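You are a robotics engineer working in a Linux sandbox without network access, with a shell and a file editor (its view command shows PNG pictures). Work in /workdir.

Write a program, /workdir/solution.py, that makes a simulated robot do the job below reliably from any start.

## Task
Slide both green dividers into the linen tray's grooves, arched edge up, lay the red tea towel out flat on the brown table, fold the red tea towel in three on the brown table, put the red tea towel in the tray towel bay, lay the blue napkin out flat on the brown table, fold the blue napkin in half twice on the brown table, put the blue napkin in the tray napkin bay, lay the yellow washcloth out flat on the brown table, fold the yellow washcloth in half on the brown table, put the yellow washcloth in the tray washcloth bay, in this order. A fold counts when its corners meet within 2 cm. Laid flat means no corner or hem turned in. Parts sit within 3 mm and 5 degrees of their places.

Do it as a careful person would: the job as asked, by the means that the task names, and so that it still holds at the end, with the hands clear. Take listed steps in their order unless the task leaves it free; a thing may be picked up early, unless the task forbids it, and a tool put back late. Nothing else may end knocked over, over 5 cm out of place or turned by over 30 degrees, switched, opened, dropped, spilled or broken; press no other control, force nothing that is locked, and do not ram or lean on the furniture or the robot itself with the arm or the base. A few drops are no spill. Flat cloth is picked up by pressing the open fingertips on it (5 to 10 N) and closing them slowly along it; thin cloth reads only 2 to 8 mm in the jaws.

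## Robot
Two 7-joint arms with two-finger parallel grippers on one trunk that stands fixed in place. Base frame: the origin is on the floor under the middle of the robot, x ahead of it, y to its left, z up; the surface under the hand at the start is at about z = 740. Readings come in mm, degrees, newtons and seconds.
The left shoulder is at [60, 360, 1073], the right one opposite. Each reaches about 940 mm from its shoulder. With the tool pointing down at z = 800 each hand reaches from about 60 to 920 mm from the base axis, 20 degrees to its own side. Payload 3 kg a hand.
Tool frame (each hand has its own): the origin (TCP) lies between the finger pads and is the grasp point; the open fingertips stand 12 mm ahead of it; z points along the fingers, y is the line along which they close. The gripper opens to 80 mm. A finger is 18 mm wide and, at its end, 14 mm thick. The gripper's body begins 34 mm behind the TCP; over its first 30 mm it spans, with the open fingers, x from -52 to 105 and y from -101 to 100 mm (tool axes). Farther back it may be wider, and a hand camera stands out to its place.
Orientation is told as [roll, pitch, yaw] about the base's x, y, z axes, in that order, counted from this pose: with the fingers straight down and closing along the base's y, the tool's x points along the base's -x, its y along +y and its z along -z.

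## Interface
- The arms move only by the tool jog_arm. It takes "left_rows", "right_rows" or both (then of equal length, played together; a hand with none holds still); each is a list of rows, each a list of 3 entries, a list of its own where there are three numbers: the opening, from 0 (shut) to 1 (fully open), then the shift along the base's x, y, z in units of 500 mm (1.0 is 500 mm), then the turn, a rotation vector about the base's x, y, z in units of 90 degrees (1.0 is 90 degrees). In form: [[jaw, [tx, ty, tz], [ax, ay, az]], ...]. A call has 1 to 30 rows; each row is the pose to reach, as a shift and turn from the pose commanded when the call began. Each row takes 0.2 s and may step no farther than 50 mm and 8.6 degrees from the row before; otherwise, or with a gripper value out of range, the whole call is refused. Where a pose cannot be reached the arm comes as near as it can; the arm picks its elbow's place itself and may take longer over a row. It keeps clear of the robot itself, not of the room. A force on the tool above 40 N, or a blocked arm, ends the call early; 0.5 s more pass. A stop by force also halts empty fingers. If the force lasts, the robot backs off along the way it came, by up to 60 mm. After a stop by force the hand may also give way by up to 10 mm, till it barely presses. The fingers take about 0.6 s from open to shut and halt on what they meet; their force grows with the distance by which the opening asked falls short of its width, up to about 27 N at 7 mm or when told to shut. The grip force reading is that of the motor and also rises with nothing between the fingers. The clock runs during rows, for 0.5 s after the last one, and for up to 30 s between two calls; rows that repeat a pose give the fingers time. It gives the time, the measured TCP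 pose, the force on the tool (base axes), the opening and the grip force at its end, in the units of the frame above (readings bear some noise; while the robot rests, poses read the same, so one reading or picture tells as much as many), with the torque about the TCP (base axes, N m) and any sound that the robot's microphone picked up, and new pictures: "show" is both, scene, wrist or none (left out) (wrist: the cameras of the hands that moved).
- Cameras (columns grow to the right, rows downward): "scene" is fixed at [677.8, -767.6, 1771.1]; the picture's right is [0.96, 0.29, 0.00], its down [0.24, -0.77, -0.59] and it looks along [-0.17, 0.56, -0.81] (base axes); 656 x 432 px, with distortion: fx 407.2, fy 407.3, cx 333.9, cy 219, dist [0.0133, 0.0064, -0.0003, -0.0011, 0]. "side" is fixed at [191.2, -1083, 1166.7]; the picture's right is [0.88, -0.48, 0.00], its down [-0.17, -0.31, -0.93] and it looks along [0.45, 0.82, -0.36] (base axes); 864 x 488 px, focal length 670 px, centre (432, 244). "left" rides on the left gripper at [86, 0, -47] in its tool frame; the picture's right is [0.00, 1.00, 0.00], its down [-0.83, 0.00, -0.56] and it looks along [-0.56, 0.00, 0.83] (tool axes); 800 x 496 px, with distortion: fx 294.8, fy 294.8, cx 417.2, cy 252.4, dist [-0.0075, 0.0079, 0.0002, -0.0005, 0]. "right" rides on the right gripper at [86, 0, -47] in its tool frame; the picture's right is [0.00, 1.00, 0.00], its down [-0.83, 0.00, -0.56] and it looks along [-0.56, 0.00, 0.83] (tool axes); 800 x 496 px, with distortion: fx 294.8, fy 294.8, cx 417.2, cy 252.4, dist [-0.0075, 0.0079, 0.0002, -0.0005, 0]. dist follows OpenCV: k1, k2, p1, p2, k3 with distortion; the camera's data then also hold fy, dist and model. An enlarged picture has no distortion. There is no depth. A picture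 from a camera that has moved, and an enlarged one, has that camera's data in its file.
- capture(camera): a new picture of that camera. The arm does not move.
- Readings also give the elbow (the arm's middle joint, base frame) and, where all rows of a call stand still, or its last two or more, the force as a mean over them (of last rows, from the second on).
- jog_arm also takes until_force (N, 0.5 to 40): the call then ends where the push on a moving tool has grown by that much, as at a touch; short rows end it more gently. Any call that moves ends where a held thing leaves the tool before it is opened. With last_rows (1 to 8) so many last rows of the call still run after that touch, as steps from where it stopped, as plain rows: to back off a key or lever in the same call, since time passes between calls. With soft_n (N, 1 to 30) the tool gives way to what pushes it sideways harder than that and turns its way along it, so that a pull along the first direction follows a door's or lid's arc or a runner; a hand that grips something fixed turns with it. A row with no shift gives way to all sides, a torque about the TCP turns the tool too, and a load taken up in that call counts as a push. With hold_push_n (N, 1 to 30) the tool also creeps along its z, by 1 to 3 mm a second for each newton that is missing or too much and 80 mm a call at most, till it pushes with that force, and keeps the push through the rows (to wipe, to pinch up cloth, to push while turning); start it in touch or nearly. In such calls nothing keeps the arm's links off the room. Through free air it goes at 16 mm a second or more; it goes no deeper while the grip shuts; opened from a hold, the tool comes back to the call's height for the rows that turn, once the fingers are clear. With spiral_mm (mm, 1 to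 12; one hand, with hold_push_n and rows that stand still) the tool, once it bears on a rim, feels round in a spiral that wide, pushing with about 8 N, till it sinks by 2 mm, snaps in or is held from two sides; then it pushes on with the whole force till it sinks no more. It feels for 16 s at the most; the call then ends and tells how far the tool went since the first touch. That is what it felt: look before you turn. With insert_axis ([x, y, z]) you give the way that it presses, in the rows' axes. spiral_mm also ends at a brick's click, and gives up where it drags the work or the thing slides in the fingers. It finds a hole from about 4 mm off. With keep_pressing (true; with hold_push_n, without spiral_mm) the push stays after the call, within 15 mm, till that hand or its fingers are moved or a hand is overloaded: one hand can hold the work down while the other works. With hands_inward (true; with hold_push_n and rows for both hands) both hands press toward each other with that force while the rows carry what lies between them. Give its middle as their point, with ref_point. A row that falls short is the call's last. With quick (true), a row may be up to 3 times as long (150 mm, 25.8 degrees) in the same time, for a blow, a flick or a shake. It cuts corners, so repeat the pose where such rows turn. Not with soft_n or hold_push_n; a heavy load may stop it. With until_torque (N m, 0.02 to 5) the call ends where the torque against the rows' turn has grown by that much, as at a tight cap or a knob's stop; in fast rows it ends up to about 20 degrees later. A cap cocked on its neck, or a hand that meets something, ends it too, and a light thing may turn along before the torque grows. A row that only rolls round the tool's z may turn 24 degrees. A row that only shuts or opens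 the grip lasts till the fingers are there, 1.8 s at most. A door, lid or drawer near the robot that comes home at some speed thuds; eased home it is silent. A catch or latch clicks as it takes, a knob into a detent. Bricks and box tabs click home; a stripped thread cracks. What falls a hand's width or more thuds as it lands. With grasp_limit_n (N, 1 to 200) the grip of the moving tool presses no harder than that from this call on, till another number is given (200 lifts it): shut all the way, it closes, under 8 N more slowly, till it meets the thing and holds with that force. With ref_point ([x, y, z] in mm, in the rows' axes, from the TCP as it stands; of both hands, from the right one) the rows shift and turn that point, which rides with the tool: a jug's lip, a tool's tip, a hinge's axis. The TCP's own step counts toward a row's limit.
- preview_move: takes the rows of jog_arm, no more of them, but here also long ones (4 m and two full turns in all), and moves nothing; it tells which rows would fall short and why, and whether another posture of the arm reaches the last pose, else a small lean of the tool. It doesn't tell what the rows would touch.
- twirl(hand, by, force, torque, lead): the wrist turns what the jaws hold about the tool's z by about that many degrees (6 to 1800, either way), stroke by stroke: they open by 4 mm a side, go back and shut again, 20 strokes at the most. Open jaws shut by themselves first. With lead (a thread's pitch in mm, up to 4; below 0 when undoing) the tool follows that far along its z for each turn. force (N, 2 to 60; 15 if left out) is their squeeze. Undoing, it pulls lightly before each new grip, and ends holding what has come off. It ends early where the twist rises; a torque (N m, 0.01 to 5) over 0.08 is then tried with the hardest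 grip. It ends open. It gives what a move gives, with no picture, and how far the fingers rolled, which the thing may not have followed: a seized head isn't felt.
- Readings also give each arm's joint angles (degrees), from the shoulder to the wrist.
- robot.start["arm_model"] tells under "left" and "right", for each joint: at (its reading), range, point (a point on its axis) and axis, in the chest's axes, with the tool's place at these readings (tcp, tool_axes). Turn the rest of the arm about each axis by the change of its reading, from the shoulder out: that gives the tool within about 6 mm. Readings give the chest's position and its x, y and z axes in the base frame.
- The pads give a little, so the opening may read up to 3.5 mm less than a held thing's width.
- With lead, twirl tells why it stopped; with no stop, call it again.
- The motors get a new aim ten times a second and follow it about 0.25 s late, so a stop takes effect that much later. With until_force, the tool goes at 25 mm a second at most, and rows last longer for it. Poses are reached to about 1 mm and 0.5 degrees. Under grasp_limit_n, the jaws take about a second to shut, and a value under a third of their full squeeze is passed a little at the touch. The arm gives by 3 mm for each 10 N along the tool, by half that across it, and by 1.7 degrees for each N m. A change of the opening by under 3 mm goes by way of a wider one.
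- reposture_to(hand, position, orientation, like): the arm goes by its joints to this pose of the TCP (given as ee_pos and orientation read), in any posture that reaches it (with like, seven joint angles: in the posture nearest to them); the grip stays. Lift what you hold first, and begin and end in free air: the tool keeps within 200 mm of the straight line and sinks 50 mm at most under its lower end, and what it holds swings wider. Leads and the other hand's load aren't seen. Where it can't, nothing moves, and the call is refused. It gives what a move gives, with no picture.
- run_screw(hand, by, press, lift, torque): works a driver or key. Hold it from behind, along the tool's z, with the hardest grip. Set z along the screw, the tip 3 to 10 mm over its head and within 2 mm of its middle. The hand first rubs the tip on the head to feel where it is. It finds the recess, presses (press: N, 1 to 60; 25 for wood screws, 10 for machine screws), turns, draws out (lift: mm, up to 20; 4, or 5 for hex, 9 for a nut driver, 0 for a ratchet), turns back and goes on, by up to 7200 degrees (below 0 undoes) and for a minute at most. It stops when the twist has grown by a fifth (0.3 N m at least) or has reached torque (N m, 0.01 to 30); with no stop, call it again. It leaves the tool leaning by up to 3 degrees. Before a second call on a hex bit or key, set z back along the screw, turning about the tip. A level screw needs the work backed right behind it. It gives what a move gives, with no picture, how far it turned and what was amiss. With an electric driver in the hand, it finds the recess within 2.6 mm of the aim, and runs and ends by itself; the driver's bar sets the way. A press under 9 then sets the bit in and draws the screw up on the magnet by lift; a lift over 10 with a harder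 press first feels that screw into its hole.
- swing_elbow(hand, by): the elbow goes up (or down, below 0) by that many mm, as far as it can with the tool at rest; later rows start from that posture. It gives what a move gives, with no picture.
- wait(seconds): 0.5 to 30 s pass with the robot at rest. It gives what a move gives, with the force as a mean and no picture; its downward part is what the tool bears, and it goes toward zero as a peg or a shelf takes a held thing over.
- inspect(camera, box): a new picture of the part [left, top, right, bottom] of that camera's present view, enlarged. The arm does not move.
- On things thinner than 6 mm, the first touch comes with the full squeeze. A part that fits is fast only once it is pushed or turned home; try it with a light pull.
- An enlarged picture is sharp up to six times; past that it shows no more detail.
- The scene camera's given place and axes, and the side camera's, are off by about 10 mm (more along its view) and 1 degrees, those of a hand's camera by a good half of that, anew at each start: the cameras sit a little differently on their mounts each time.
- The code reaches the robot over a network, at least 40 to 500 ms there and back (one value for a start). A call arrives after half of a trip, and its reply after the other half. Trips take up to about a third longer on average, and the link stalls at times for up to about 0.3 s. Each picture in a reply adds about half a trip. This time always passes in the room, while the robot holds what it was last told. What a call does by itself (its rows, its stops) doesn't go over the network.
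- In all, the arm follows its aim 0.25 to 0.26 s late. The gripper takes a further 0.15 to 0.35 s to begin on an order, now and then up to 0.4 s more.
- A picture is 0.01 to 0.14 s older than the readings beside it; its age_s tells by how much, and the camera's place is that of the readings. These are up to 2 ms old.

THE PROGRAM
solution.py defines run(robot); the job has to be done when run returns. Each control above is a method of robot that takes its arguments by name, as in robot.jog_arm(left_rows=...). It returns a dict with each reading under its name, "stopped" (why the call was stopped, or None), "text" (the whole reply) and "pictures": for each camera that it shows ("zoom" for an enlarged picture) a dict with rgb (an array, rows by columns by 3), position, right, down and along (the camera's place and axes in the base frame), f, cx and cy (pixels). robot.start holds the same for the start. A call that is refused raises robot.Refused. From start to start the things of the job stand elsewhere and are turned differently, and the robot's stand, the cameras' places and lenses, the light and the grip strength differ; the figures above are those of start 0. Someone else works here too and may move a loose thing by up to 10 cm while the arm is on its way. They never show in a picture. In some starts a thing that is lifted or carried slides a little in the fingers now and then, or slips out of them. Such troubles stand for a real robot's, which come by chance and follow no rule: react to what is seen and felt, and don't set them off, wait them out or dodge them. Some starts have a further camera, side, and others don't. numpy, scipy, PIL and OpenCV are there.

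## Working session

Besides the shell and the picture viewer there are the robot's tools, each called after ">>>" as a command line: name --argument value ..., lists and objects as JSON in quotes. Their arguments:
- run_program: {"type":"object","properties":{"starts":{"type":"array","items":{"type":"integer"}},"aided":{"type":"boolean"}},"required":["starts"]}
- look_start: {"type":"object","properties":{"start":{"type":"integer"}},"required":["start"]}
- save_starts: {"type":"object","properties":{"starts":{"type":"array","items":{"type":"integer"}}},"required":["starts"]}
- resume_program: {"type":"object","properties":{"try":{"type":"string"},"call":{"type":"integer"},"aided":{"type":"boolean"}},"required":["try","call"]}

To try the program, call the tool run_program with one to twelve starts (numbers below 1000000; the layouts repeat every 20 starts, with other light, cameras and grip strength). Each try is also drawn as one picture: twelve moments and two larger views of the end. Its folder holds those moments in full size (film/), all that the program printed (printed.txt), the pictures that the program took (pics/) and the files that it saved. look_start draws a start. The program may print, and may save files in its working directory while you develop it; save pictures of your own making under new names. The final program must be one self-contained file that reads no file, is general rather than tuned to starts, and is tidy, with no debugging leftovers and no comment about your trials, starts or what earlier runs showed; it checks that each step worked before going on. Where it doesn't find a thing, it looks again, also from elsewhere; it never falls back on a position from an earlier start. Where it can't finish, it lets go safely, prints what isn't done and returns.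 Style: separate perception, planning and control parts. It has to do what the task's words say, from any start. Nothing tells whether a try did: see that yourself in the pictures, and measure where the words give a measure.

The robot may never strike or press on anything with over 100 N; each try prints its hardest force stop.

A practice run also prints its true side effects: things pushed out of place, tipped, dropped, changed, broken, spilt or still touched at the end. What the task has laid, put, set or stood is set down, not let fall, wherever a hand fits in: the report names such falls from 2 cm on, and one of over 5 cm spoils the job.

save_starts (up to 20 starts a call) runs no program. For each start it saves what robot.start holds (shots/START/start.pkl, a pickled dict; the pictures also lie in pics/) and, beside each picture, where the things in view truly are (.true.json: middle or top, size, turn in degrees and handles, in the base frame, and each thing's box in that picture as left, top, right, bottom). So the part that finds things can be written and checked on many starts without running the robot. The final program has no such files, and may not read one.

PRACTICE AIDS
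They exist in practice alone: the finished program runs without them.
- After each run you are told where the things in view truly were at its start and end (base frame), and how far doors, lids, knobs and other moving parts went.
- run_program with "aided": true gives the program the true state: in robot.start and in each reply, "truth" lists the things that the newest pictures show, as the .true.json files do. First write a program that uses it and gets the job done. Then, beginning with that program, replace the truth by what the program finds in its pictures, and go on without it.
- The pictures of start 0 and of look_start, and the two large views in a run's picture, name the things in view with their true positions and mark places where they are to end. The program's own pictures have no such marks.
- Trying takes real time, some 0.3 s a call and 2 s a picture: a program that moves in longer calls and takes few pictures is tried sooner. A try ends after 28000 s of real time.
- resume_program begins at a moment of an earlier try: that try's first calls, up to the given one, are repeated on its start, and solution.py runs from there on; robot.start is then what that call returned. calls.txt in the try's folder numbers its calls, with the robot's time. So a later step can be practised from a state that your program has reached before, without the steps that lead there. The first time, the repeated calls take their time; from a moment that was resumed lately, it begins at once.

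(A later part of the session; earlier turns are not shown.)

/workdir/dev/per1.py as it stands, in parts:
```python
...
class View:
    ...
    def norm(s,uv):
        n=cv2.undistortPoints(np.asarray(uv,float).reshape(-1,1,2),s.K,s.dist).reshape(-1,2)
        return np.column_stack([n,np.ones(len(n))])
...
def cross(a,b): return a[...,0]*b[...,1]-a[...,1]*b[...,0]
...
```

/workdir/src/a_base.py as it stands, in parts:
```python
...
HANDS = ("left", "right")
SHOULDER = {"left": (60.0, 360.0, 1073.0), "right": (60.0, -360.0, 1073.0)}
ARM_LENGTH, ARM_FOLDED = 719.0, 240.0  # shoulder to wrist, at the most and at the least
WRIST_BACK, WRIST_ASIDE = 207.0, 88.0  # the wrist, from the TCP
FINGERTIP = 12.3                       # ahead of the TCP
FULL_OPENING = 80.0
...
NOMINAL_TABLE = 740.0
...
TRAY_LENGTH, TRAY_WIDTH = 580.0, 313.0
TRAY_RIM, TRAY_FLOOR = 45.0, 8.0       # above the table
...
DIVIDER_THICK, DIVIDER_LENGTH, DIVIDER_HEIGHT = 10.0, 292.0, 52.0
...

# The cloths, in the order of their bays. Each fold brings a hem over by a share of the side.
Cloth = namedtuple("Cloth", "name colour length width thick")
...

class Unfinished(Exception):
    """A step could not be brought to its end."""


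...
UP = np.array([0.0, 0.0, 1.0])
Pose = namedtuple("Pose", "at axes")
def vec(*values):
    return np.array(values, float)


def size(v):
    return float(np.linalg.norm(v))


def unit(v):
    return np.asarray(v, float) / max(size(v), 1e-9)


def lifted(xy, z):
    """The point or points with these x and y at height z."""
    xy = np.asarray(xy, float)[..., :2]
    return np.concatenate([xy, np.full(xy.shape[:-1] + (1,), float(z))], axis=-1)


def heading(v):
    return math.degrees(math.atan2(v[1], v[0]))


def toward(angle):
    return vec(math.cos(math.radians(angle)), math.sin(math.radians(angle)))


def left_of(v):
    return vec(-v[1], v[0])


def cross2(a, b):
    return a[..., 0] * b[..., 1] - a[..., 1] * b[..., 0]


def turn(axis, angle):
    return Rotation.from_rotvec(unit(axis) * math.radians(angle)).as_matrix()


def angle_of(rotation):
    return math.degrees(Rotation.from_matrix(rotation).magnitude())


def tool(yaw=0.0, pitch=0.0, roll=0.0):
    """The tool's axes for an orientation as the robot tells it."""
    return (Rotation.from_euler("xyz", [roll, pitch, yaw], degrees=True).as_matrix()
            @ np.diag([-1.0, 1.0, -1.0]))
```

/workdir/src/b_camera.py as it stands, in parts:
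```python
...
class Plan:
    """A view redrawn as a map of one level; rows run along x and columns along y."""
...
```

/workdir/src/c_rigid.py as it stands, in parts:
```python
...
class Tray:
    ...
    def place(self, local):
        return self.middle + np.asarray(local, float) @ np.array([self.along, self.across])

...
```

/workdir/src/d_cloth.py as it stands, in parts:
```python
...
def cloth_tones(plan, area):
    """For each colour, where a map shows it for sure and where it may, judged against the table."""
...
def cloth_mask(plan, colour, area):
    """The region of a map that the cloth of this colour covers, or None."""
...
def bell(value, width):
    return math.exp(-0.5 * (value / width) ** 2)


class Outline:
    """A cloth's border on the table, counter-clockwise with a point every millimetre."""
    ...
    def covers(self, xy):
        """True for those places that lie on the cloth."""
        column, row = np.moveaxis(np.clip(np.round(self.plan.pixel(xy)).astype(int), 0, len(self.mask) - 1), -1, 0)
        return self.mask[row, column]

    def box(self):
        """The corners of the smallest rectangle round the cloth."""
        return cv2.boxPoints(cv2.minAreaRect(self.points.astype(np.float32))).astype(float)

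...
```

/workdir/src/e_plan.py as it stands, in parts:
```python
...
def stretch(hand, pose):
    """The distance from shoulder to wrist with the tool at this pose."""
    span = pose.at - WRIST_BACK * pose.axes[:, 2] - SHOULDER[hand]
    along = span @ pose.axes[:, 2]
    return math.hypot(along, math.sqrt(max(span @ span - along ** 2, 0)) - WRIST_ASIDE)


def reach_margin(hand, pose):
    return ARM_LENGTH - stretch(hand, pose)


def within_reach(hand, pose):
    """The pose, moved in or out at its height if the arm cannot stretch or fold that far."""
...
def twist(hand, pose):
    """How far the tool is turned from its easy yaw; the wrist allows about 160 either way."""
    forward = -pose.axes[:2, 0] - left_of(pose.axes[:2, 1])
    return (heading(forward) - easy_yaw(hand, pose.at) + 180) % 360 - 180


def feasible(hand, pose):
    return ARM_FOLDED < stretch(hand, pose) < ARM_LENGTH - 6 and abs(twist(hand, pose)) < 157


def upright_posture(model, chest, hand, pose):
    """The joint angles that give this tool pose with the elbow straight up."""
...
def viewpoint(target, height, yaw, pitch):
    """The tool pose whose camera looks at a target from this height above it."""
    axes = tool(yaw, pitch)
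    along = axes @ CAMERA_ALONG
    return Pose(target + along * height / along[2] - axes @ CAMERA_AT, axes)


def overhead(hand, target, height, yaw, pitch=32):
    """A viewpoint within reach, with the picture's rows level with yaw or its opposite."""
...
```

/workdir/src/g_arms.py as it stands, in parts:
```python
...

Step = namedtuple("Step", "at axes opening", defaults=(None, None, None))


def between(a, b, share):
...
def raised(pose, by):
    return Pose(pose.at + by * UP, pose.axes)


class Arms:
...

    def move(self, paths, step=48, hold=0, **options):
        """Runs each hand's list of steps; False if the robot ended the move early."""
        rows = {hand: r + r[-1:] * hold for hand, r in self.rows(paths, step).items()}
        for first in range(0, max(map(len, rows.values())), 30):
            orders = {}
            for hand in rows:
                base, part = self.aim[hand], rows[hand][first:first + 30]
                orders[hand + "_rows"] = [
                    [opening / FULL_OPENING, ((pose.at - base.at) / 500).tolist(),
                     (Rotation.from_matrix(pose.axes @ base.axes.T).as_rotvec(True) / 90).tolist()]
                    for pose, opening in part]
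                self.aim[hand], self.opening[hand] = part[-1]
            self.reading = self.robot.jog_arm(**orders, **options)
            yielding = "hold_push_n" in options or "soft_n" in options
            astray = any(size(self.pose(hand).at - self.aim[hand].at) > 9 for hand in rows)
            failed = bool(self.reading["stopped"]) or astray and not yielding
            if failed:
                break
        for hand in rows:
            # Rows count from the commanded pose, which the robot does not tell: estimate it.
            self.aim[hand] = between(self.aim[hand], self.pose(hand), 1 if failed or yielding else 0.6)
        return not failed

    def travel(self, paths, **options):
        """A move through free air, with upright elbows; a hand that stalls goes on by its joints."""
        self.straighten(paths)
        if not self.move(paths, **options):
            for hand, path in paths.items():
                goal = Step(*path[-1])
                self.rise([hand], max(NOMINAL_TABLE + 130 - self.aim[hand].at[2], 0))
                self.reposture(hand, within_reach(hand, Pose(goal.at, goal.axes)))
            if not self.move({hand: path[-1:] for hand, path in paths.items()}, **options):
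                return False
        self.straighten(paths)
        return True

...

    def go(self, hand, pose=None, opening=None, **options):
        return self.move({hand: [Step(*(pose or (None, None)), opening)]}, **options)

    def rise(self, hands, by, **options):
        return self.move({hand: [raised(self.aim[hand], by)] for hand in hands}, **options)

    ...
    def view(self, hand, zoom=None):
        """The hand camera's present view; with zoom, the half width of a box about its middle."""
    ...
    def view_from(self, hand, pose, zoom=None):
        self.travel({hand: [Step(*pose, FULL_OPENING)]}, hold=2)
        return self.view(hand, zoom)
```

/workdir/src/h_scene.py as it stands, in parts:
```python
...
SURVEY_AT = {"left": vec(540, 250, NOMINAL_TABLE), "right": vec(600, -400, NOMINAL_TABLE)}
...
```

View /workdir/v/a.png

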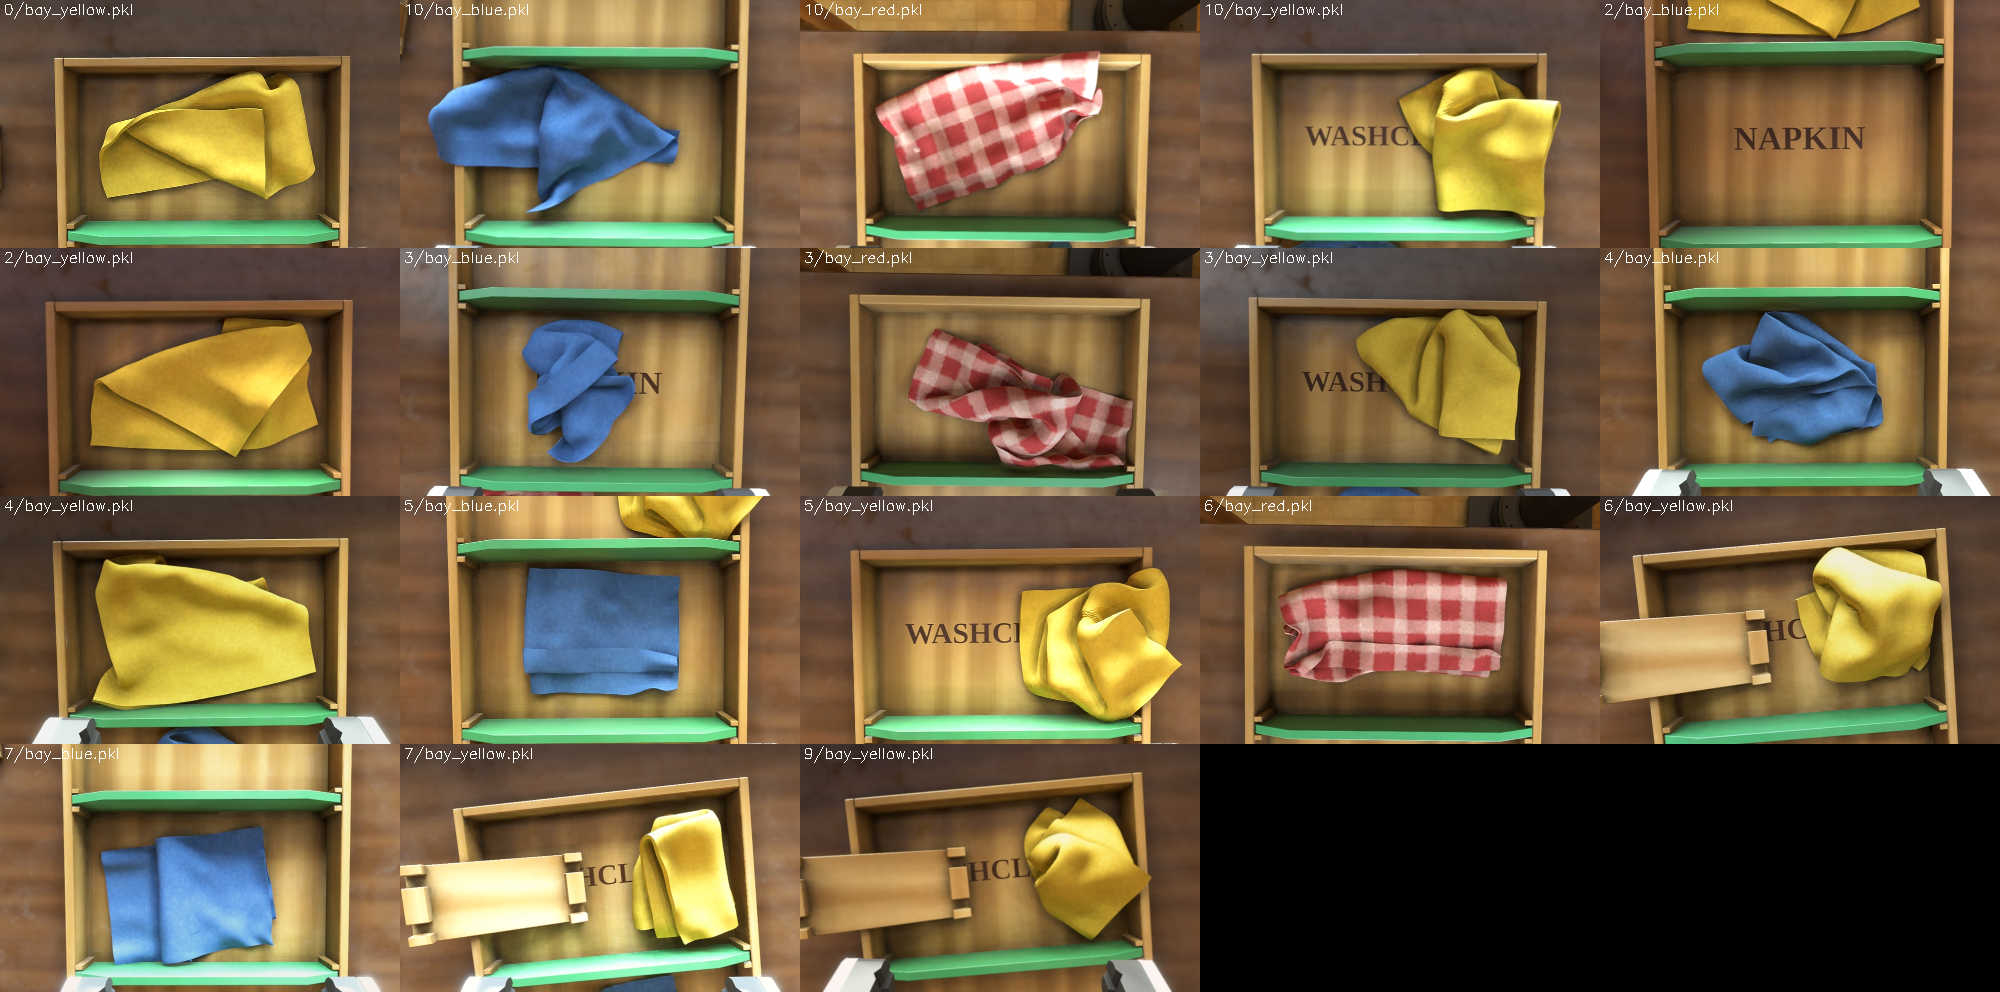

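```bash
cd /workdir && cp -r src /tmp/src_ctx3 && python3 - <<'E'
import re
def sub(path, old, new):
    s=open(path).read(); assert s.count(old)==1,(path,old,s.count(old)); open(path,'w').write(s.replace(old,new))
def cut(path, start, end, new):
    s=open(path).read(); i=s.index(start); j=s.index(end,i) if end else len(s); open(path,'w').write(s[:i]+new+s[j:])
sub('src/a_base.py','719.0, 240.0','719.0, 228.0')
cut('src/a_base.py','# The cloths, in the order','\n\nclass Unfinished','''# The cloths, in the order of their bays. A fold turns over the hem that lies farthest along a
# way, by a share of the cloth's extent, and leaves the cloth so long along x and y.
Fold = namedtuple("Fold", "way share lifts layers extent")
Cloth = namedtuple("Cloth", "name colour length width thick folds")
TOWEL = Cloth("red tea towel", "red", 420.0, 262.0, 1.3,
              (Fold((1, 0), 0.66, 1, 2, (280, 262)), Fold((-1, 0), 1, 1, 3, (140, 262))))
NAPKIN = Cloth("blue napkin", "blue", 292.0, 292.0, 0.9,
               (Fold((1, 0), 1, 1, 2, (146, 292)), Fold((0, 1), 1, 2, 4, (146, 146))))
WASHCLOTH = Cloth("yellow washcloth", "yellow", 260.0, 260.0, 3.1, (Fold((1, 0), 1, 1, 2, (130, 260)),))
CLOTHS = (TOWEL, NAPKIN, WASHCLOTH)
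''')
cut('src/g_arms.py','    def move(self, paths','            self.reading = self.robot.jog_arm','''    def orders(self, rows):
        """The rows as the robot takes them: shifts and turns from the present aim."""
        return {hand + "_rows": [
            [opening / FULL_OPENING, ((pose.at - self.aim[hand].at) / 500).tolist(),
             (Rotation.from_matrix(pose.axes @ self.aim[hand].axes.T).as_rotvec(True) / 90).tolist()]
            for pose, opening in hand_rows] for hand, hand_rows in rows.items()}

    def can_move(self, paths):
        """Asks the robot whether it would get through these steps."""
        rows = {hand: r[::-math.ceil(len(r) / 30)][::-1] for hand, r in self.rows(paths, 48).items()}
        try:
            return "fall short" not in self.robot.preview_move(**self.orders(rows))["text"]
        except self.robot.Refused:
            return True

    def move(self, paths, step=48, hold=0, **options):
        """Runs each hand's list of steps; False if the robot ended the move early."""
        rows = {hand: r + r[-1:] * hold for hand, r in self.rows(paths, step).items()}
        for first in range(0, max(map(len, rows.values())), 30):
            part = {hand: r[first:first + 30] for hand, r in rows.items()}
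            orders = self.orders(part)
            for hand in rows:
                self.aim[hand], self.opening[hand] = part[hand][-1]
''')
cut('src/g_arms.py','    def travel(self','    def go(self','''    def fly(self, hand, pose):
        """Takes a hand through free air by its joints, so that its elbow stays up and off the wall."""
        pose, start = within_reach(hand, pose), self.robot.start
        if size(self.aim[hand].at - pose.at) < 8 and angle_of(self.aim[hand].axes @ pose.axes.T) < 3:
            return True
        if self.aim[hand].at[2] < FLYING_Z - 20:
            self.rise([hand], FLYING_Z - self.aim[hand].at[2])
        posture = upright_posture(start["arm_model"][hand], vec(*start["chest position"]), hand, pose)
        angles = Rotation.from_matrix(pose.axes @ tool().T).as_euler("xyz", degrees=True)
        try:
            self.reading = self.robot.reposture_to(hand=hand, position=pose.at.tolist(),
                                                   orientation=angles.tolist(), like=posture.tolist())
        except self.robot.Refused:
            return False
        self.aim[hand] = self.pose(hand)
        return size(self.aim[hand].at - pose.at) < 10

''')
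sub('src/g_arms.py','''        self.travel({hand: [Step(*pose, FULL_OPENING)]}, hold=2)
''','''        self.fly(hand, pose)
        self.go(hand, pose, FULL_OPENING, hold=1)
''')
sub('src/g_arms.py','''defaults=(None, None, None))
''','''defaults=(None, None, None))
FLYING_Z = NOMINAL_TABLE + 140
''')
E
cat > src/f_cloth_plan.py <<'E'

# ======================================================================================
# Planning: where to pinch a cloth
# ======================================================================================

# A pinch: where the inner pad stands on the cloth, and the way from the hem into the cloth.
Pinch = namedtuple("Pinch", "at inward")
# A way to open a cloth; for each pinch, the belief that it takes one of the cloth's corners.
Move = namedtuple("Move", "score kind pinches beliefs")
# What the last move left: where the pinched spots were let go, with those beliefs.
Laid = namedtuple("Laid", "kind spots beliefs")
BITE = 30.0


def diagonal(cloth):
    return math.hypot(cloth.length, cloth.width)


def coverage(outline, cloth):
    return outline.area / (cloth.length * cloth.width)


def footing(outline, pinch):
    """The share of the inner fingertip that would stand on the cloth."""
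    grid = np.array(list(itertools.product((1, 6, 11), (-7, -3, 0, 3, 7))))
    return outline.covers(pinch.at + grid @ np.array([pinch.inward, left_of(pinch.inward)])).mean()


def tip_pinch(outline, tip, deeper=0):
    """A pinch that closes along the middle line of a tip."""
    for bite in BITE + deeper + np.arange(2, 50, 4):
        pinch = Pinch(tip.at + bite * tip.inward, tip.inward)
        if footing(outline, pinch) > 0.9:
            break
    return pinch


def hem_pinch(outline, tip, sense, along, start=11, deeper=0):
    """A pinch across a hem that leaves a tip counter-clockwise (1) or clockwise (-1)."""
    for run, slant in sorted(itertools.product(range(start, start + 50, 4), (0, 25, 50)),
                             key=lambda option: option[0] + option[1] / 2):
        inward = toward(heading(along) + sense * (90 - slant))
        border = outline.points[(tip.index + sense * run) % len(outline.points)]
        pinch = Pinch(border + (BITE + deeper) * inward, inward)
        if footing(outline, pinch) > 0.85:
            break
    return pinch


def end_pinches(outline, a, b, deeper=0):
    """Pinches at both ends of the hem that runs counter-clockwise from one tip to another."""
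    along = unit(b.at - a.at)
    return hem_pinch(outline, a, 1, along, deeper=deeper), hem_pinch(outline, b, -1, -along, deeper=deeper)


def middle_pinch(outline, a, b):
    """A pinch across the border, halfway between two neighbouring corners."""
    arc, inward = outline.arc(a.index, b.index), left_of(unit(b.at - a.at))
    middle = arc[abs((arc - (a.at + b.at) / 2) @ left_of(inward)) < 12]
    return Pinch(middle.mean(0) + BITE * inward, inward)


def heap_pinch(outline, inward, allowed=True):
    """A pinch near the middle of a heap, with both fingers on it if there is room."""
    depth = ndimage.distance_transform_edt(outline.mask) * allowed
    spots = outline.plan.xy[depth >= min(25, depth.max())]
    return Pinch(spots[np.argmin(np.linalg.norm(spots - outline.centre, axis=1))] + 15 * inward, inward)


def side_toward(outline, way):
    """The outline's four corners, with those of the side that lies farthest along a way in the middle."""
    corners = outline.corners()
    k = max(range(4), key=lambda k: (corners[k - 1].at + corners[k].at) @ way)
    return [corners[(k + n) % 4] for n in (-2, -1, 0, 1)]


def hunches(outline, laid):
    """For each tip, the belief that it is a corner which comes from how the cloth was laid down."""
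    beliefs = np.zeros(len(outline.tips))
    if laid and outline.tips:
        places = np.array([tip.at for tip in outline.tips])
        gaps = np.linalg.norm(places[:, None] - laid.spots, axis=2)
        # What hung lowest is a corner, and lies farthest from where the hands let go.
        hung = gaps[:, 0] if laid.kind == "trail" else places[:, 0]
        beliefs[np.argmax(hung)] = 0.55
        for spot, belief, gap in zip(laid.spots, laid.beliefs, gaps.T):
            outermost = np.where(gap < 75, (places - spot) @ unit(spot - outline.centre), -99)
            if gap.min() < 75:
                beliefs[np.argmax(outermost)] = 0.8 * belief
    return beliefs


def hem_moves(outline, cloth, laid, deeper):
    """Spreads by two tips that one of the cloth's own hems seems to join."""
    nearly_flat = coverage(outline, cloth) > 0.8
    for (a, hunch_a), (b, hunch_b) in itertools.permutations(zip(outline.tips, hunches(outline, laid)), 2):
        arc, span, way = outline.arc(a.index, b.index), size(b.at - a.at), unit(b.at - a.at)
        if not 170 < span < 1.06 * cloth.length or len(arc) > 1.5 * span:
            continue
        beliefs = (max(a.trueness * bell(1 - a.arms[1] @ way, 0.1), hunch_a),
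                   max(b.trueness * bell(1 + b.arms[0] @ way, 0.1), hunch_b))
        straight = bell(np.quantile(abs(cross2(way, arc - a.at)), 0.75), 0.05 * span)
        sharp = min(1.0, (180 - max(a.angle, b.angle)) / 70)
        whole = max(bell(span / side - 0.99, 0.07) for side in (cloth.length, cloth.width))
        score = straight * sharp * (0.1 + 0.9 * max(beliefs)) * (0.3 + 0.3 * min(beliefs) + 0.4 * whole)
        if span > 1.15 * cloth.width:
            score *= 0 if nearly_flat else 0.6
        if laid and len(laid.spots) == 2 and all(min(size(tip.at - spot) for spot in laid.spots) < 75 for tip in (a, b)):
            score *= 0.7 if nearly_flat else 0
        yield Move(score * (0.75 + 0.25 * abs(way[1])), "hem", end_pinches(outline, a, b, deeper), beliefs)


def straight_run(outline, tip, sense):
    """How far the border keeps its direction from a tip on."""
    points = outline.points[(tip.index + sense * np.arange(160)) % len(outline.points)]
    return int(np.argmax(np.r_[abs(cross2(tip.arms[sense > 0], points - tip.at)) > 10, True]))


def slant_moves(outline, cloth, laid, deeper):
    """A spread by both ends of a drawn-out cloth; a square's off its diagonal, to part its corners."""
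    if not laid or laid.kind != "trail" or len(outline.tips) < 2:
        return
    ends = max(itertools.combinations(zip(outline.tips, hunches(outline, laid)), 2),
               key=lambda pair: size(pair[0][0].at - pair[1][0].at))
    (a, hunch_a), (b, hunch_b) = sorted(ends, key=lambda end: -end[0].angle if end[0].angle < 105 else 0)[::-1]
    if size(a.at - b.at) < 0.68 * diagonal(cloth):
        return
    second, belief = tip_pinch(outline, b, deeper), max(b.trueness, hunch_b)
    if cloth.length == cloth.width:
        sense = max((-1, 1), key=lambda s: straight_run(outline, b, s) * abs(cross2(unit(a.at - b.at), b.arms[s > 0])))
        start = int(np.clip(straight_run(outline, b, sense) - 20, 55, 110))
        second, belief = hem_pinch(outline, b, sense, b.arms[sense > 0], start, deeper), 0
    yield Move(0.33, "slant", (tip_pinch(outline, a, deeper), second), (max(a.trueness, hunch_a), belief))


def trail_moves(outline, cloth, laid, deeper):
    """Draws by one tip, best a corner that stands far out."""
    for tip, hunch in zip(outline.tips, hunches(outline, laid)):
        belief = max(tip.trueness, hunch)
        score = 0.08 + 0.07 * belief + 0.04 * size(tip.at - outline.centre) / 200
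        yield Move(score / (3 if coverage(outline, cloth) > 0.8 else 1), "trail",
                   (tip_pinch(outline, tip, deeper),), (belief,))
    yield Move(0.02, "trail", (heap_pinch(outline, vec(1, 0)),), (0,))


def opening_moves(outline, cloth, laid, tried, deeper):
    """All ways to open a cloth further, the best first; what was tried on a like shape counts less."""
    def worth(move):
        middle = np.mean([pinch.at for pinch in move.pinches], axis=0)
        return move.score * 0.5 ** sum(
            kind == move.kind and size(spot - middle) < 35 and abs(area / outline.area - 1) < 0.12
            for kind, spot, area in tried)

    return sorted((move for moves in (hem_moves, slant_moves, trail_moves)
                   for move in moves(outline, cloth, laid, deeper) if move.score > 0.01), key=worth, reverse=True)


# ======================================================================================
# Planning: the hands' poses and paths for cloth
# ======================================================================================

Grip = namedtuple("Grip", "pinch yaw pose")


def tip_pose(xy, z, axes):
    """The tool pose that has the fingertips at this place."""
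    return Pose(lifted(xy, z) - FINGERTIP * axes[:, 2], axes)


def tipped(way, angle):
    """The turn that leans a gripper's body toward a level direction."""
    return turn(lifted(left_of(way), 0), angle)


def leaning(hand, pose, most=50):
    """The pose with the fingers slanted from or toward the shoulder as far as reach demands."""
    axis = np.cross(lifted(pose.at - SHOULDER[hand], 0), UP) * np.sign(stretch(hand, pose) - ARM_LENGTH / 2)
    for angle in range(0, most + 1, 2):
        leant = Pose(pose.at, turn(axis, angle) @ pose.axes)
        if ARM_FOLDED < stretch(hand, leant) < ARM_LENGTH - 15:
            break
    return leant


def plan_grip(hand, pinch, z, outward=None):
    """How a hand can make a pinch at height z, with its camera outward if that is given; or None."""
    options = []
    for yaw, lean in itertools.product(heading(pinch.inward) + vec(90, -90), (0, 4, -4, 8, -8, 16, -16)):
        pose = tip_pose(pinch.at, z + 7 * abs(math.sin(math.radians(lean))),
                        turn(lifted(pinch.inward, 0), lean) @ tool(yaw))
        if feasible(hand, pose) and reach_margin(hand, pose) > 14:
            cost = abs(lean) / 8 + abs(twist(hand, pose)) / 200
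            options.append((cost + (0 if outward is None else 4 * toward(yaw) @ outward), Grip(pinch, yaw, pose)))
    return min(options, key=lambda option: option[0])[1] if options else None


def plan_single(pinch, z):
    """The grip of the hand that reaches a pinch better, by that hand's name; or None."""
    grips = {hand: plan_grip(hand, pinch, z) for hand in HANDS}
    hand = max(filter(grips.get, HANDS), key=lambda hand: reach_margin(hand, grips[hand].pose), default=None)
    return hand and {hand: grips[hand]}


def body_extent(yaw, way):
    """How far an upright gripper's body reaches from its fingers in this direction."""
    ahead = toward(yaw) @ way
    return max(52 * ahead, -105 * ahead) + 101 * abs(cross2(toward(yaw), way))


def plan_pairs(pinches, z):
    """The ways to share two pinches between the hands, those that need the least swing first."""
    options = []
    for left, right in (pinches, pinches[::-1]):
        way = unit(left.at - right.at)
        grips = {"left": plan_grip("left", left, z, way), "right": plan_grip("right", right, z, -way)}
        if way[1] > -0.25 and all(grips.values()) and size(left.at - right.at) > 20 + (
                body_extent(grips["left"].yaw, -way) + body_extent(grips["right"].yaw, way)):
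            options.append((-way[1], grips))
    return [grips for _, grips in sorted(options, key=lambda option: option[0])]


def pair_steps(grips, middle, z, span, bearing=90.0, tilt=0.0):
    """Both hands' poses with their line, right to left, at this bearing and the fingers tilted ahead."""
    swing = bearing - heading(grips["left"].pinch.at - grips["right"].pinch.at)
    slant = tipped(toward(bearing + 90), tilt)
    return {hand: tip_pose(middle + sign * span / 2 * toward(bearing), z, slant @ tool(grips[hand].yaw + swing))
            for hand, sign in zip(HANDS, (1, -1))}


def in_step(*stages):
    """Paths for the hands from a list of poses that they are to pass together."""
    return {hand: [stage[hand] for stage in stages] for hand in stages[0]}


def fold_arc(start, end, z, end_z):
    """Fingertip places along an arch that carries a hem over and comes in low, the flap stretched."""
    for share, height in ((0.02, 0.08), (0.12, 0.22), (0.3, 0.32), (0.5, 0.32), (0.72, 0.2), (0.9, 0.05), (1, 0)):
        yield start + share * (end - start), z + share * (end_z - z) + height * size(end - start)


def fold_targets(grips, corners, share):
    """Where each pinch is to land so that the hem, laid out flat, meets its place."""
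    before, a, b, after = (tip.at for tip in corners)
    a_to, b_to = a + share * (before - a), b + share * (after - b)
    along, along_to = unit(b - a), unit(b_to - a_to)
    return {hand: (a_to + b_to) / 2 + (grip.pinch.at - (a + b) / 2) @ along * along_to - BITE * left_of(along_to)
            for hand, grip in grips.items()}


def closing_pose(grip, opening, height):
    """The pose with the inner pad in its place and the outer finger tipped down beside a stack."""
    inward = lifted(grip.pinch.inward, 0)
    slant = tipped(-grip.pinch.inward, math.degrees(math.asin(height / (max(opening, 18) + 14))))
    pad = grip.pose.at + FINGERTIP * grip.pose.axes[:, 2]
    axes = slant @ grip.pose.axes
    return Pose(pad - slant @ inward * opening / 2 - FINGERTIP * axes[:, 2], axes)
E
cat > src/j_cloth.py <<'E'

# ======================================================================================
# Control: handling cloth
# ======================================================================================

ASIDE = {"left": Pose(vec(330, 470, 1120), tool(-90)), "right": Pose(vec(400, -380, 1050), tool(60))}


class ClothHands:
    """The elementary moves on cloth: look, pinch, let go, trail, spread, turn over and lay in."""

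    PRESS, TAUT, TILT, STROKE = 7.0, 8.0, 14.0, 45.0

    def __init__(self, arms, scene):
        self.arms, self.scene, self.z = arms, scene, scene.table_z
        self.places, self.misses = {}, 0

    # Looking.

    def outline_in(self, view, cloth, around):
        plan = Plan(view, around, 430, self.z + cloth.thick + 1)
        x, y = np.moveaxis(plan.xy, -1, 0)
        area = (x > self.scene.near_x + 3) & (x < self.scene.near_x + 690) & (y < self.scene.wall_y - 4)
        mask = cloth_mask(plan, cloth.colour, area & (y > self.scene.tray.middle[1] + TRAY_WIDTH / 2 + 12))
        return None if mask is None else Outline(plan, mask)

    def view_of(self, spot, yaw=0):
        hand = "left" if spot[1] > -60 else "right"
        target = lifted((spot[0], min(spot[1], self.scene.wall_y - 190)), self.z)
        pose = viewpoint(target + 110 * lifted(toward(yaw), 0), 500, yaw, 24)
        if not feasible(hand, pose):
            pose = overhead(hand, target, 500, yaw, 20)
        self.clear_for([hand])
        return self.arms.view_from(hand, pose, 0.95)

    def look(self, cloth):
        """The cloth's whole outline, from above where it was last seen or put, or else elsewhere."""
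        near = self.scene.near_x
        spot, others = self.places[cloth], [vec(near + 200, 100), vec(near + 380, 380), vec(near + 250, -200)]
        for attempt in range(7):
            outline = self.outline_in(self.view_of(spot, -90 * (attempt % 3 == 2)), cloth, spot)
            if outline and not outline.cut_off:
                self.places[cloth] = outline.centre
                return outline
            spot = outline.box().mean(0) if outline else others[attempt % 3]
        raise Unfinished(f"the {cloth.name} was not found")

    def left_behind(self, cloth, hand, pinch):
        """True if cloth still lies where the hem lay that this hand has just raised."""
        plan = Plan(self.arms.view(hand), pinch.at, 130, self.z + cloth.thick)
        depth, aside = (plan.xy - pinch.at) @ pinch.inward + BITE, abs((plan.xy - pinch.at) @ left_of(pinch.inward))
        sure, _ = cloth_tones(plan, plan.seen & (depth < 25) & (depth > -80) & (aside < 45))
        return sure[cloth.colour][(depth > 2) & (depth < 22) & (aside < 25)].mean() > 0.12

    # Holding.

    def clear_for(self, hands):
        """Sends an idle hand out of the way."""
        for hand in HANDS:
            if hand not in hands and not self.arms.fly(hand, ASIDE[hand]):
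                self.arms.go(hand, ASIDE[hand])

    def hover(self, grips):
        """Brings the hands over their pinches, in whichever order keeps them apart."""
        self.clear_for(grips)
        poses = {hand: leaning(hand, raised(grip.pose, 130)) for hand, grip in grips.items()}
        return all([self.arms.fly(hand, pose) for hand, pose in 2 * list(poses.items())][len(poses):])

    def holding(self, cloth, hands):
        return all(0.6 * cloth.thick + 0.4 < self.arms.width(hand) < 17 for hand in hands)

    def pinch(self, cloth, grips, layers=1):
        """Presses the fingertips down and shuts them slowly, the inner one staying in its place."""
        arms = self.arms
        opening = BITE + (10 if layers == 1 else 5)
        stack = 0 if layers == 1 else layers * cloth.thick - 0.3 + 0.4 * min(self.misses, 2)

        def stage(placed, left_open, height=0.0):
            return {hand: Step(*raised(closing_pose(grip, placed, stack), height + sunk[hand]), left_open)
                    for hand, grip in grips.items()}

        sunk = dict.fromkeys(grips, layers * cloth.thick)
        if not arms.move(in_step(stage(opening, opening, 50), stage(opening, opening, 9)), step=36, hold=1):
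            self.let_go(grips)
            return False
        stages, width = [stage(opening, opening, 9)] * 4, opening
        sunk = {hand: height + 9 for hand, height in sunk.items()}
        for _ in range(3):
            widths = [*np.arange(width, 7, -5), 0]
            for before, after in zip(widths, widths[1:]):
                stages += [stage(max(after, 3), before), stage(max(after, 3), after)]
            if arms.move(in_step(*stages, stage(3, 0)), hold_push_n=self.PRESS, insert_axis=[0, 0, -1]):
                break
            stages, width = [], min(map(arms.width, grips))
            sunk = {hand: arms.aim[hand].at[2] - closing_pose(grip, width, stack).at[2] for hand, grip in grips.items()}
        held = self.holding(cloth, grips)
        self.misses = 0 if held else self.misses + 1
        if not held:
            self.let_go(grips)
        return held

    def let_go(self, hands, stroke=(0, 0), opening=34):
        """Opens the fingers and rises; a stroke first brushes flat the hem that stood between them."""
        arms = self.arms
        arms.move({hand: [Step(opening=opening)] for hand in hands})
        beyond = {hand: Pose(arms.aim[hand].at + (*stroke, 0), arms.aim[hand].axes) for hand in hands}
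        self.mark("open", hands)
        arms.move({hand: [leaning(hand, pose), leaning(hand, raised(pose, 25))] for hand, pose in beyond.items()}, step=14)
        arms.move({hand: [leaning(hand, raised(pose, 125))] for hand, pose in beyond.items()})

    def carry(self, cloth, paths, **options):
        """Moves hands that hold cloth; if one loses it, the others put it down."""
        arms = self.arms
        if arms.move(paths, **options) and all(arms.width(hand) > 0.7 for hand in paths):
            return True
        arms.move({hand: [leaning(hand, Pose(lifted(arms.aim[hand].at, self.z + 90), arms.aim[hand].axes), 20)]
                   for hand in paths})
        self.let_go(paths)
        return False

    def peel(self, cloth, grips, layers):
        """Pinches the end of a stack and raises it a little; puts it back unless all layers came."""
        (hand, grip), = grips.items()
        if not (self.hover(grips) and self.pinch(cloth, grips, layers)):
            return False

        def at(run, height):
            return leaning(hand, tip_pose(grip.pinch.at + run * grip.pinch.inward, self.z + height, tool(grip.yaw)))

        if not self.carry(cloth, {hand: [at(5, 22), at(28, 52), at(62, 72)]}, step=22):
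            return False
        if not self.left_behind(cloth, hand, grip.pinch):
            return True
        self.misses += 1
        self.arms.move({hand: [at(25, 25), at(0, layers * cloth.thick + 5)]}, step=18)
        self.let_go(grips, -self.STROKE * grip.pinch.inward, 24)
        return False

    # Moves.

    def shift(self, cloth, grips, spot):
        """Lifts a heap of cloth and puts it down at a spot."""
        (hand, grip), = grips.items()
        if not (self.hover(grips) and self.pinch(cloth, grips)):
            return False
        self.places[cloth] = spot
        path = [tip_pose(grip.pinch.at, self.z + 240, tool(grip.yaw)), tip_pose(spot, self.z + 240, tool(-90)),
                tip_pose(spot, self.z + 25, tool(-90))]
        if not self.carry(cloth, {hand: [leaning(hand, pose) for pose in path]}):
            return False
        self.let_go(grips)
        return True

    def trail(self, cloth, grips):
        """Lets the cloth hang from one pinch and draws it out along the table's near side."""
        (hand, grip), = grips.items()
        if not self.pinch(cloth, grips):
            return None
        length, way = diagonal(cloth), vec(0, 1 if hand == "left" else -1)
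        middle = self.places[cloth] = vec(self.scene.near_x + 135, 90)
        end = middle + way * length / 2
        start = end - way * (length + 60)

        def at(xy, height, yaw=-135 * way[1]):
            return leaning(hand, tip_pose(xy, self.z + height, tool(yaw)))

        if not (self.carry(cloth, {hand: [at(grip.pinch.at, 0.7 * length, grip.yaw), at(start, length + 15)]}, hold=3)
                and self.carry(cloth, {hand: [at(start + 60 * way, length - 35), at(end - 35 * way, 28), at(end, 9)]},
                               step=36)):
            return None
        self.let_go(grips)
        return {hand: end}

    def spread_stages(self, cloth, grips, slack):
        """The poses that lift a cloth by two pinches, and a maker of those over its laying place."""
        scene, (left, right) = self.scene, (grips[hand].pinch.at for hand in HANDS)
        span, bearing, middle = size(left - right) + self.TAUT, 90 + (heading(left - right) + 90) % 360 - 180, (left + right) / 2
        drop = cloth.length if span < 1.15 * cloth.width else cloth.width
        breadth = max(span + 14, cloth.width)
        end = vec(385 if drop > 300 else 410,
                  min(scene.rest_y + 40 + breadth / 2, scene.wall_y - 240 - breadth / 2))

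        def at(run, height, span, tilt):
            return pair_steps(grips, end + (run, 0), self.z + height, span, tilt=tilt)

        run = next(run for run in np.arange(1.3 * drop + 60, 0, -10) if all(
            reach_margin(hand, pose) > 12 for hand, pose in at(run, drop + 20, span + slack, 35).items()))
        eased = np.clip(bearing, 55, 125)
        swung = middle + abs(bearing - eased) / 70 * (vec(520, end[1]) - middle)
        lift = [pair_steps(grips, middle, self.z + 18, span, bearing),
                pair_steps(grips, swung, self.z + 90, span, eased),
                pair_steps(grips, swung, self.z + 0.6 * drop, span, (eased + 90) / 2),
                pair_steps(grips, (swung + end + (run, 0)) / 2, self.z + drop + 20, span, 90, 18),
                at(run, drop + 20, span, 35)]
        return [{hand: leaning(hand, pose) for hand, pose in stage.items()} for stage in lift], at, run, drop, span

    def can_spread(self, cloth, grips, slack):
        down = {hand: grip.pose for hand, grip in grips.items()}
        return self.hover(grips) and self.arms.can_move(in_step(down, *self.spread_stages(cloth, grips, slack)[0]))

    def spread(self, cloth, grips, slack):
        """Lifts the cloth by two pinches, pulls them taut and lays it down toward the robot."""
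        arms = self.arms
        lift, at, run, drop, span = self.spread_stages(cloth, grips, slack)
        if not self.pinch(cloth, grips):
            return None
        self.places[cloth] = (at(0, 0, 0, 0)["left"].at + (drop / 2 - BITE, 0, 0))[:2]
        if not self.carry(cloth, in_step(*lift), step=42):
            return None
        if slack:
            arms.move(in_step(at(run, drop + 20, span + slack, 35)), step=5, until_force=3)
            span = arms.pose("left").at[1] - arms.pose("right").at[1] - 2
        down = at(0, cloth.thick + 4 + self.TILT / 2, span, self.TILT)
        if not self.carry(cloth, in_step(at(run, drop + 10, span, 35), at(run - 50, drop - 40, span, 35),
                                         at(50, 28, span, self.TILT), down), step=34):
            return None
        self.mark("laid", grips)
        self.let_go(grips, (-self.STROKE, 0), 24)
        return {hand: pose.at[:2] for hand, pose in down.items()}

    def turn_over(self, cloth, grips, targets, fold):
        """Carries a pinched hem over to the targets, kept taut if two hands hold it."""
        if not (self.peel(cloth, grips, fold.lifts) if fold.lifts > 1
                else self.hover(grips) and self.pinch(cloth, grips)):
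            return False
        middle = np.mean([grip.pinch.at for grip in grips.values()], axis=0)
        onward = unit(np.mean(list(targets.values()), axis=0) - middle)
        end_z = self.z + fold.layers * cloth.thick + 5 + self.TILT / 2
        paths = {}
        for hand, grip in grips.items():
            pull = unit(grip.pinch.at - middle) * self.TAUT / 2
            arc = list(fold_arc(grip.pinch.at + pull, targets[hand] + pull, self.z, end_z))
            paths[hand] = [leaning(hand, tip_pose(xy, z, tipped(onward, self.TILT * min(k / 4, 1)) @ tool(grip.yaw)), 16)
                           for k, (xy, z) in enumerate(arc)][2 * (fold.lifts > 1):]
        if not self.carry(cloth, paths, step=24):
            return False
        self.mark("laid", grips)
        self.let_go(grips, self.STROKE * onward, 24)
        return True

    def lay_in(self, cloth, grip, length):
        """Lets a folded cloth hang from one end and lays it lengthwise into its bay."""
        tray, floor_z = self.scene.tray, self.z + TRAY_FLOOR
        bay, hang = tray.bay(CLOTHS.index(cloth)), length - BITE
        way = tray.across * np.sign(tray.across[1])
        end, start = bay + way * (length / 2 - BITE), bay - way * (length / 2 + 2)
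        clear_z = floor_z + DIVIDER_HEIGHT + hang + 45

        def at(xy, z, yaw=heading(way) - 90, tilt=0):
            return leaning("right", tip_pose(xy, z, tipped(way, tilt) @ tool(yaw)))

        if not self.peel(cloth, {"right": grip}, cloth.folds[-1].layers):
            return False
        over = self.places[cloth] = grip.pinch.at + max(0.8 * hang, 70) * grip.pinch.inward
        if not self.carry(cloth, {"right": [at(over, self.z + hang, grip.yaw), at(over, clear_z, grip.yaw)]}, step=30):
            return False
        self.mark("hang", ["right"])
        self.places[cloth] = bay
        if not (self.carry(cloth, {"right": [at(bay, clear_z)]}, step=32, hold=3)
                and self.carry(cloth, {"right": [at(bay, floor_z + hang + 22), at(start, floor_z + hang + 22)]},
                               step=22, hold=2)):
            return False
        self.mark("in", ["right"])
        if not self.carry(cloth, {"right": [at(start + 6 * way, floor_z + hang), at(start + 45 * way, floor_z + hang - 25),
                                            at(end - 25 * way, floor_z + 40, tilt=7), at(end, floor_z + 15, tilt=7)]},
                          step=18):
            return False
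        self.mark("down", ["right"])
        room = (TRAY_WIDTH - length) / 2 + BITE - 44
        self.let_go(["right"], min(room, self.STROKE) * way, 22)
        return True

    def mark(self, what, hands):
        pass
E
cat > src/k_linen.py <<'E'

# ======================================================================================
# Control: one cloth from heap to bay
# ======================================================================================

class Linen:
    """Spreads, folds and stows the cloths, judging each move by a new look."""

    def __init__(self, arms, scene):
        self.arms, self.scene, self.z = arms, scene, scene.table_z
        self.hands = ClothHands(arms, scene)
        self.waiting = list(CLOTHS)
        for cloth in CLOTHS:
            outline = self.hands.outline_in(scene.first_views["left"], cloth, SURVEY_AT["left"])
            self.hands.places[cloth] = outline.centre if outline else SURVEY_AT["left"][:2]

    def make_room(self, cloth):
        """Moves the cloths that wait their turn to free spots along the wall."""
        scene, places = self.scene, self.hands.places
        for other in self.waiting:
            for _ in range(3):
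                free = [spot for spot in (vec(scene.near_x + run, scene.wall_y - 135) for run in (430, 160))
                        if all(size(spot - places[one]) > 200 for one in self.waiting if one is not other)]
                if other is cloth or not free or places[other][1] > scene.wall_y - 185:
                    break
                grip = plan_grip("left", heap_pinch(self.hands.look(other), vec(1, 0)), self.z)
                if grip:
                    self.hands.shift(other, {"left": grip}, free[0])

    def flatten(self, cloth):
        laid, tried = None, []
        for _ in range(30):
            self.make_room(cloth)
            outline = self.hands.look(cloth)
            if is_flat(outline, cloth):
                return outline
            laid = self.open_out(cloth, outline, laid, tried)
        raise Unfinished(f"the {cloth.name} would not lie flat")

    def open_out(self, cloth, outline, laid, tried):
        """Makes the best move that the arms can manage; tells how it left the cloth."""
        hands = self.hands
        for move in opening_moves(outline, cloth, laid, tried, 8 * (hands.misses % 3)):
            if max(pinch.at[1] for pinch in move.pinches) > self.scene.wall_y - 125:
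                continue
            if move.kind == "trail":
                grips = plan_single(move.pinches[0], self.z)
                if not (grips and hands.hover(grips)):
                    continue
                spots = hands.trail(cloth, grips)
            else:
                slack = 70 if move.kind == "slant" else 0 if coverage(outline, cloth) > 0.85 and min(move.beliefs) > 0.3 else 35
                grips = next((grips for grips in plan_pairs(move.pinches, self.z)
                              if hands.can_spread(cloth, grips, slack)), None)
                if not grips:
                    continue
                spots = hands.spread(cloth, grips, slack)
            tried.append((move.kind, np.mean([pinch.at for pinch in move.pinches], axis=0), outline.area))
            if not spots:
                return laid if hands.misses else None
            beliefs = [next(belief for pinch, belief in zip(move.pinches, move.beliefs) if pinch is grip.pinch)
                       for grip in grips.values()]
            return Laid(move.kind, np.array([spots[hand] for hand in grips]), beliefs)
        raise Unfinished(f"the {cloth.name} lies out of reach")

    def fold(self, cloth, outline, fold):
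        corners = side_toward(outline, fold.way)
        if fold.lifts == 1:
            grips = next(iter(plan_pairs(end_pinches(outline, *corners[1:3]), self.z)), None)
        else:
            grips = plan_single(middle_pinch(outline, *corners[1:3]), self.z)
        return bool(grips) and self.hands.turn_over(cloth, grips, fold_targets(grips, corners, fold.share), fold)

    def stow(self, cloth, outline):
        pinch = middle_pinch(outline, *side_toward(outline, (0, 1))[1:3])
        grip = plan_grip("right", pinch, self.z, outward=vec(-1, 0))
        return self.hands.lay_in(cloth, grip, cloth.folds[-1].extent[1])


def is_flat(outline, cloth):
    corners = side_toward(outline, (1, 0))
    sides = [size(corners[k].at - corners[k - 1].at) for k in range(4)]
    return (min(tip.trueness for tip in corners) > 0.3
            and abs(np.array(sides) - (cloth.width, cloth.length) * 2).max() < 12)
E
cat src/*.py > /tmp/all.py && python3 -m pyflakes /tmp/all.py
```

```text
python3.13: No module named pyflakes
```

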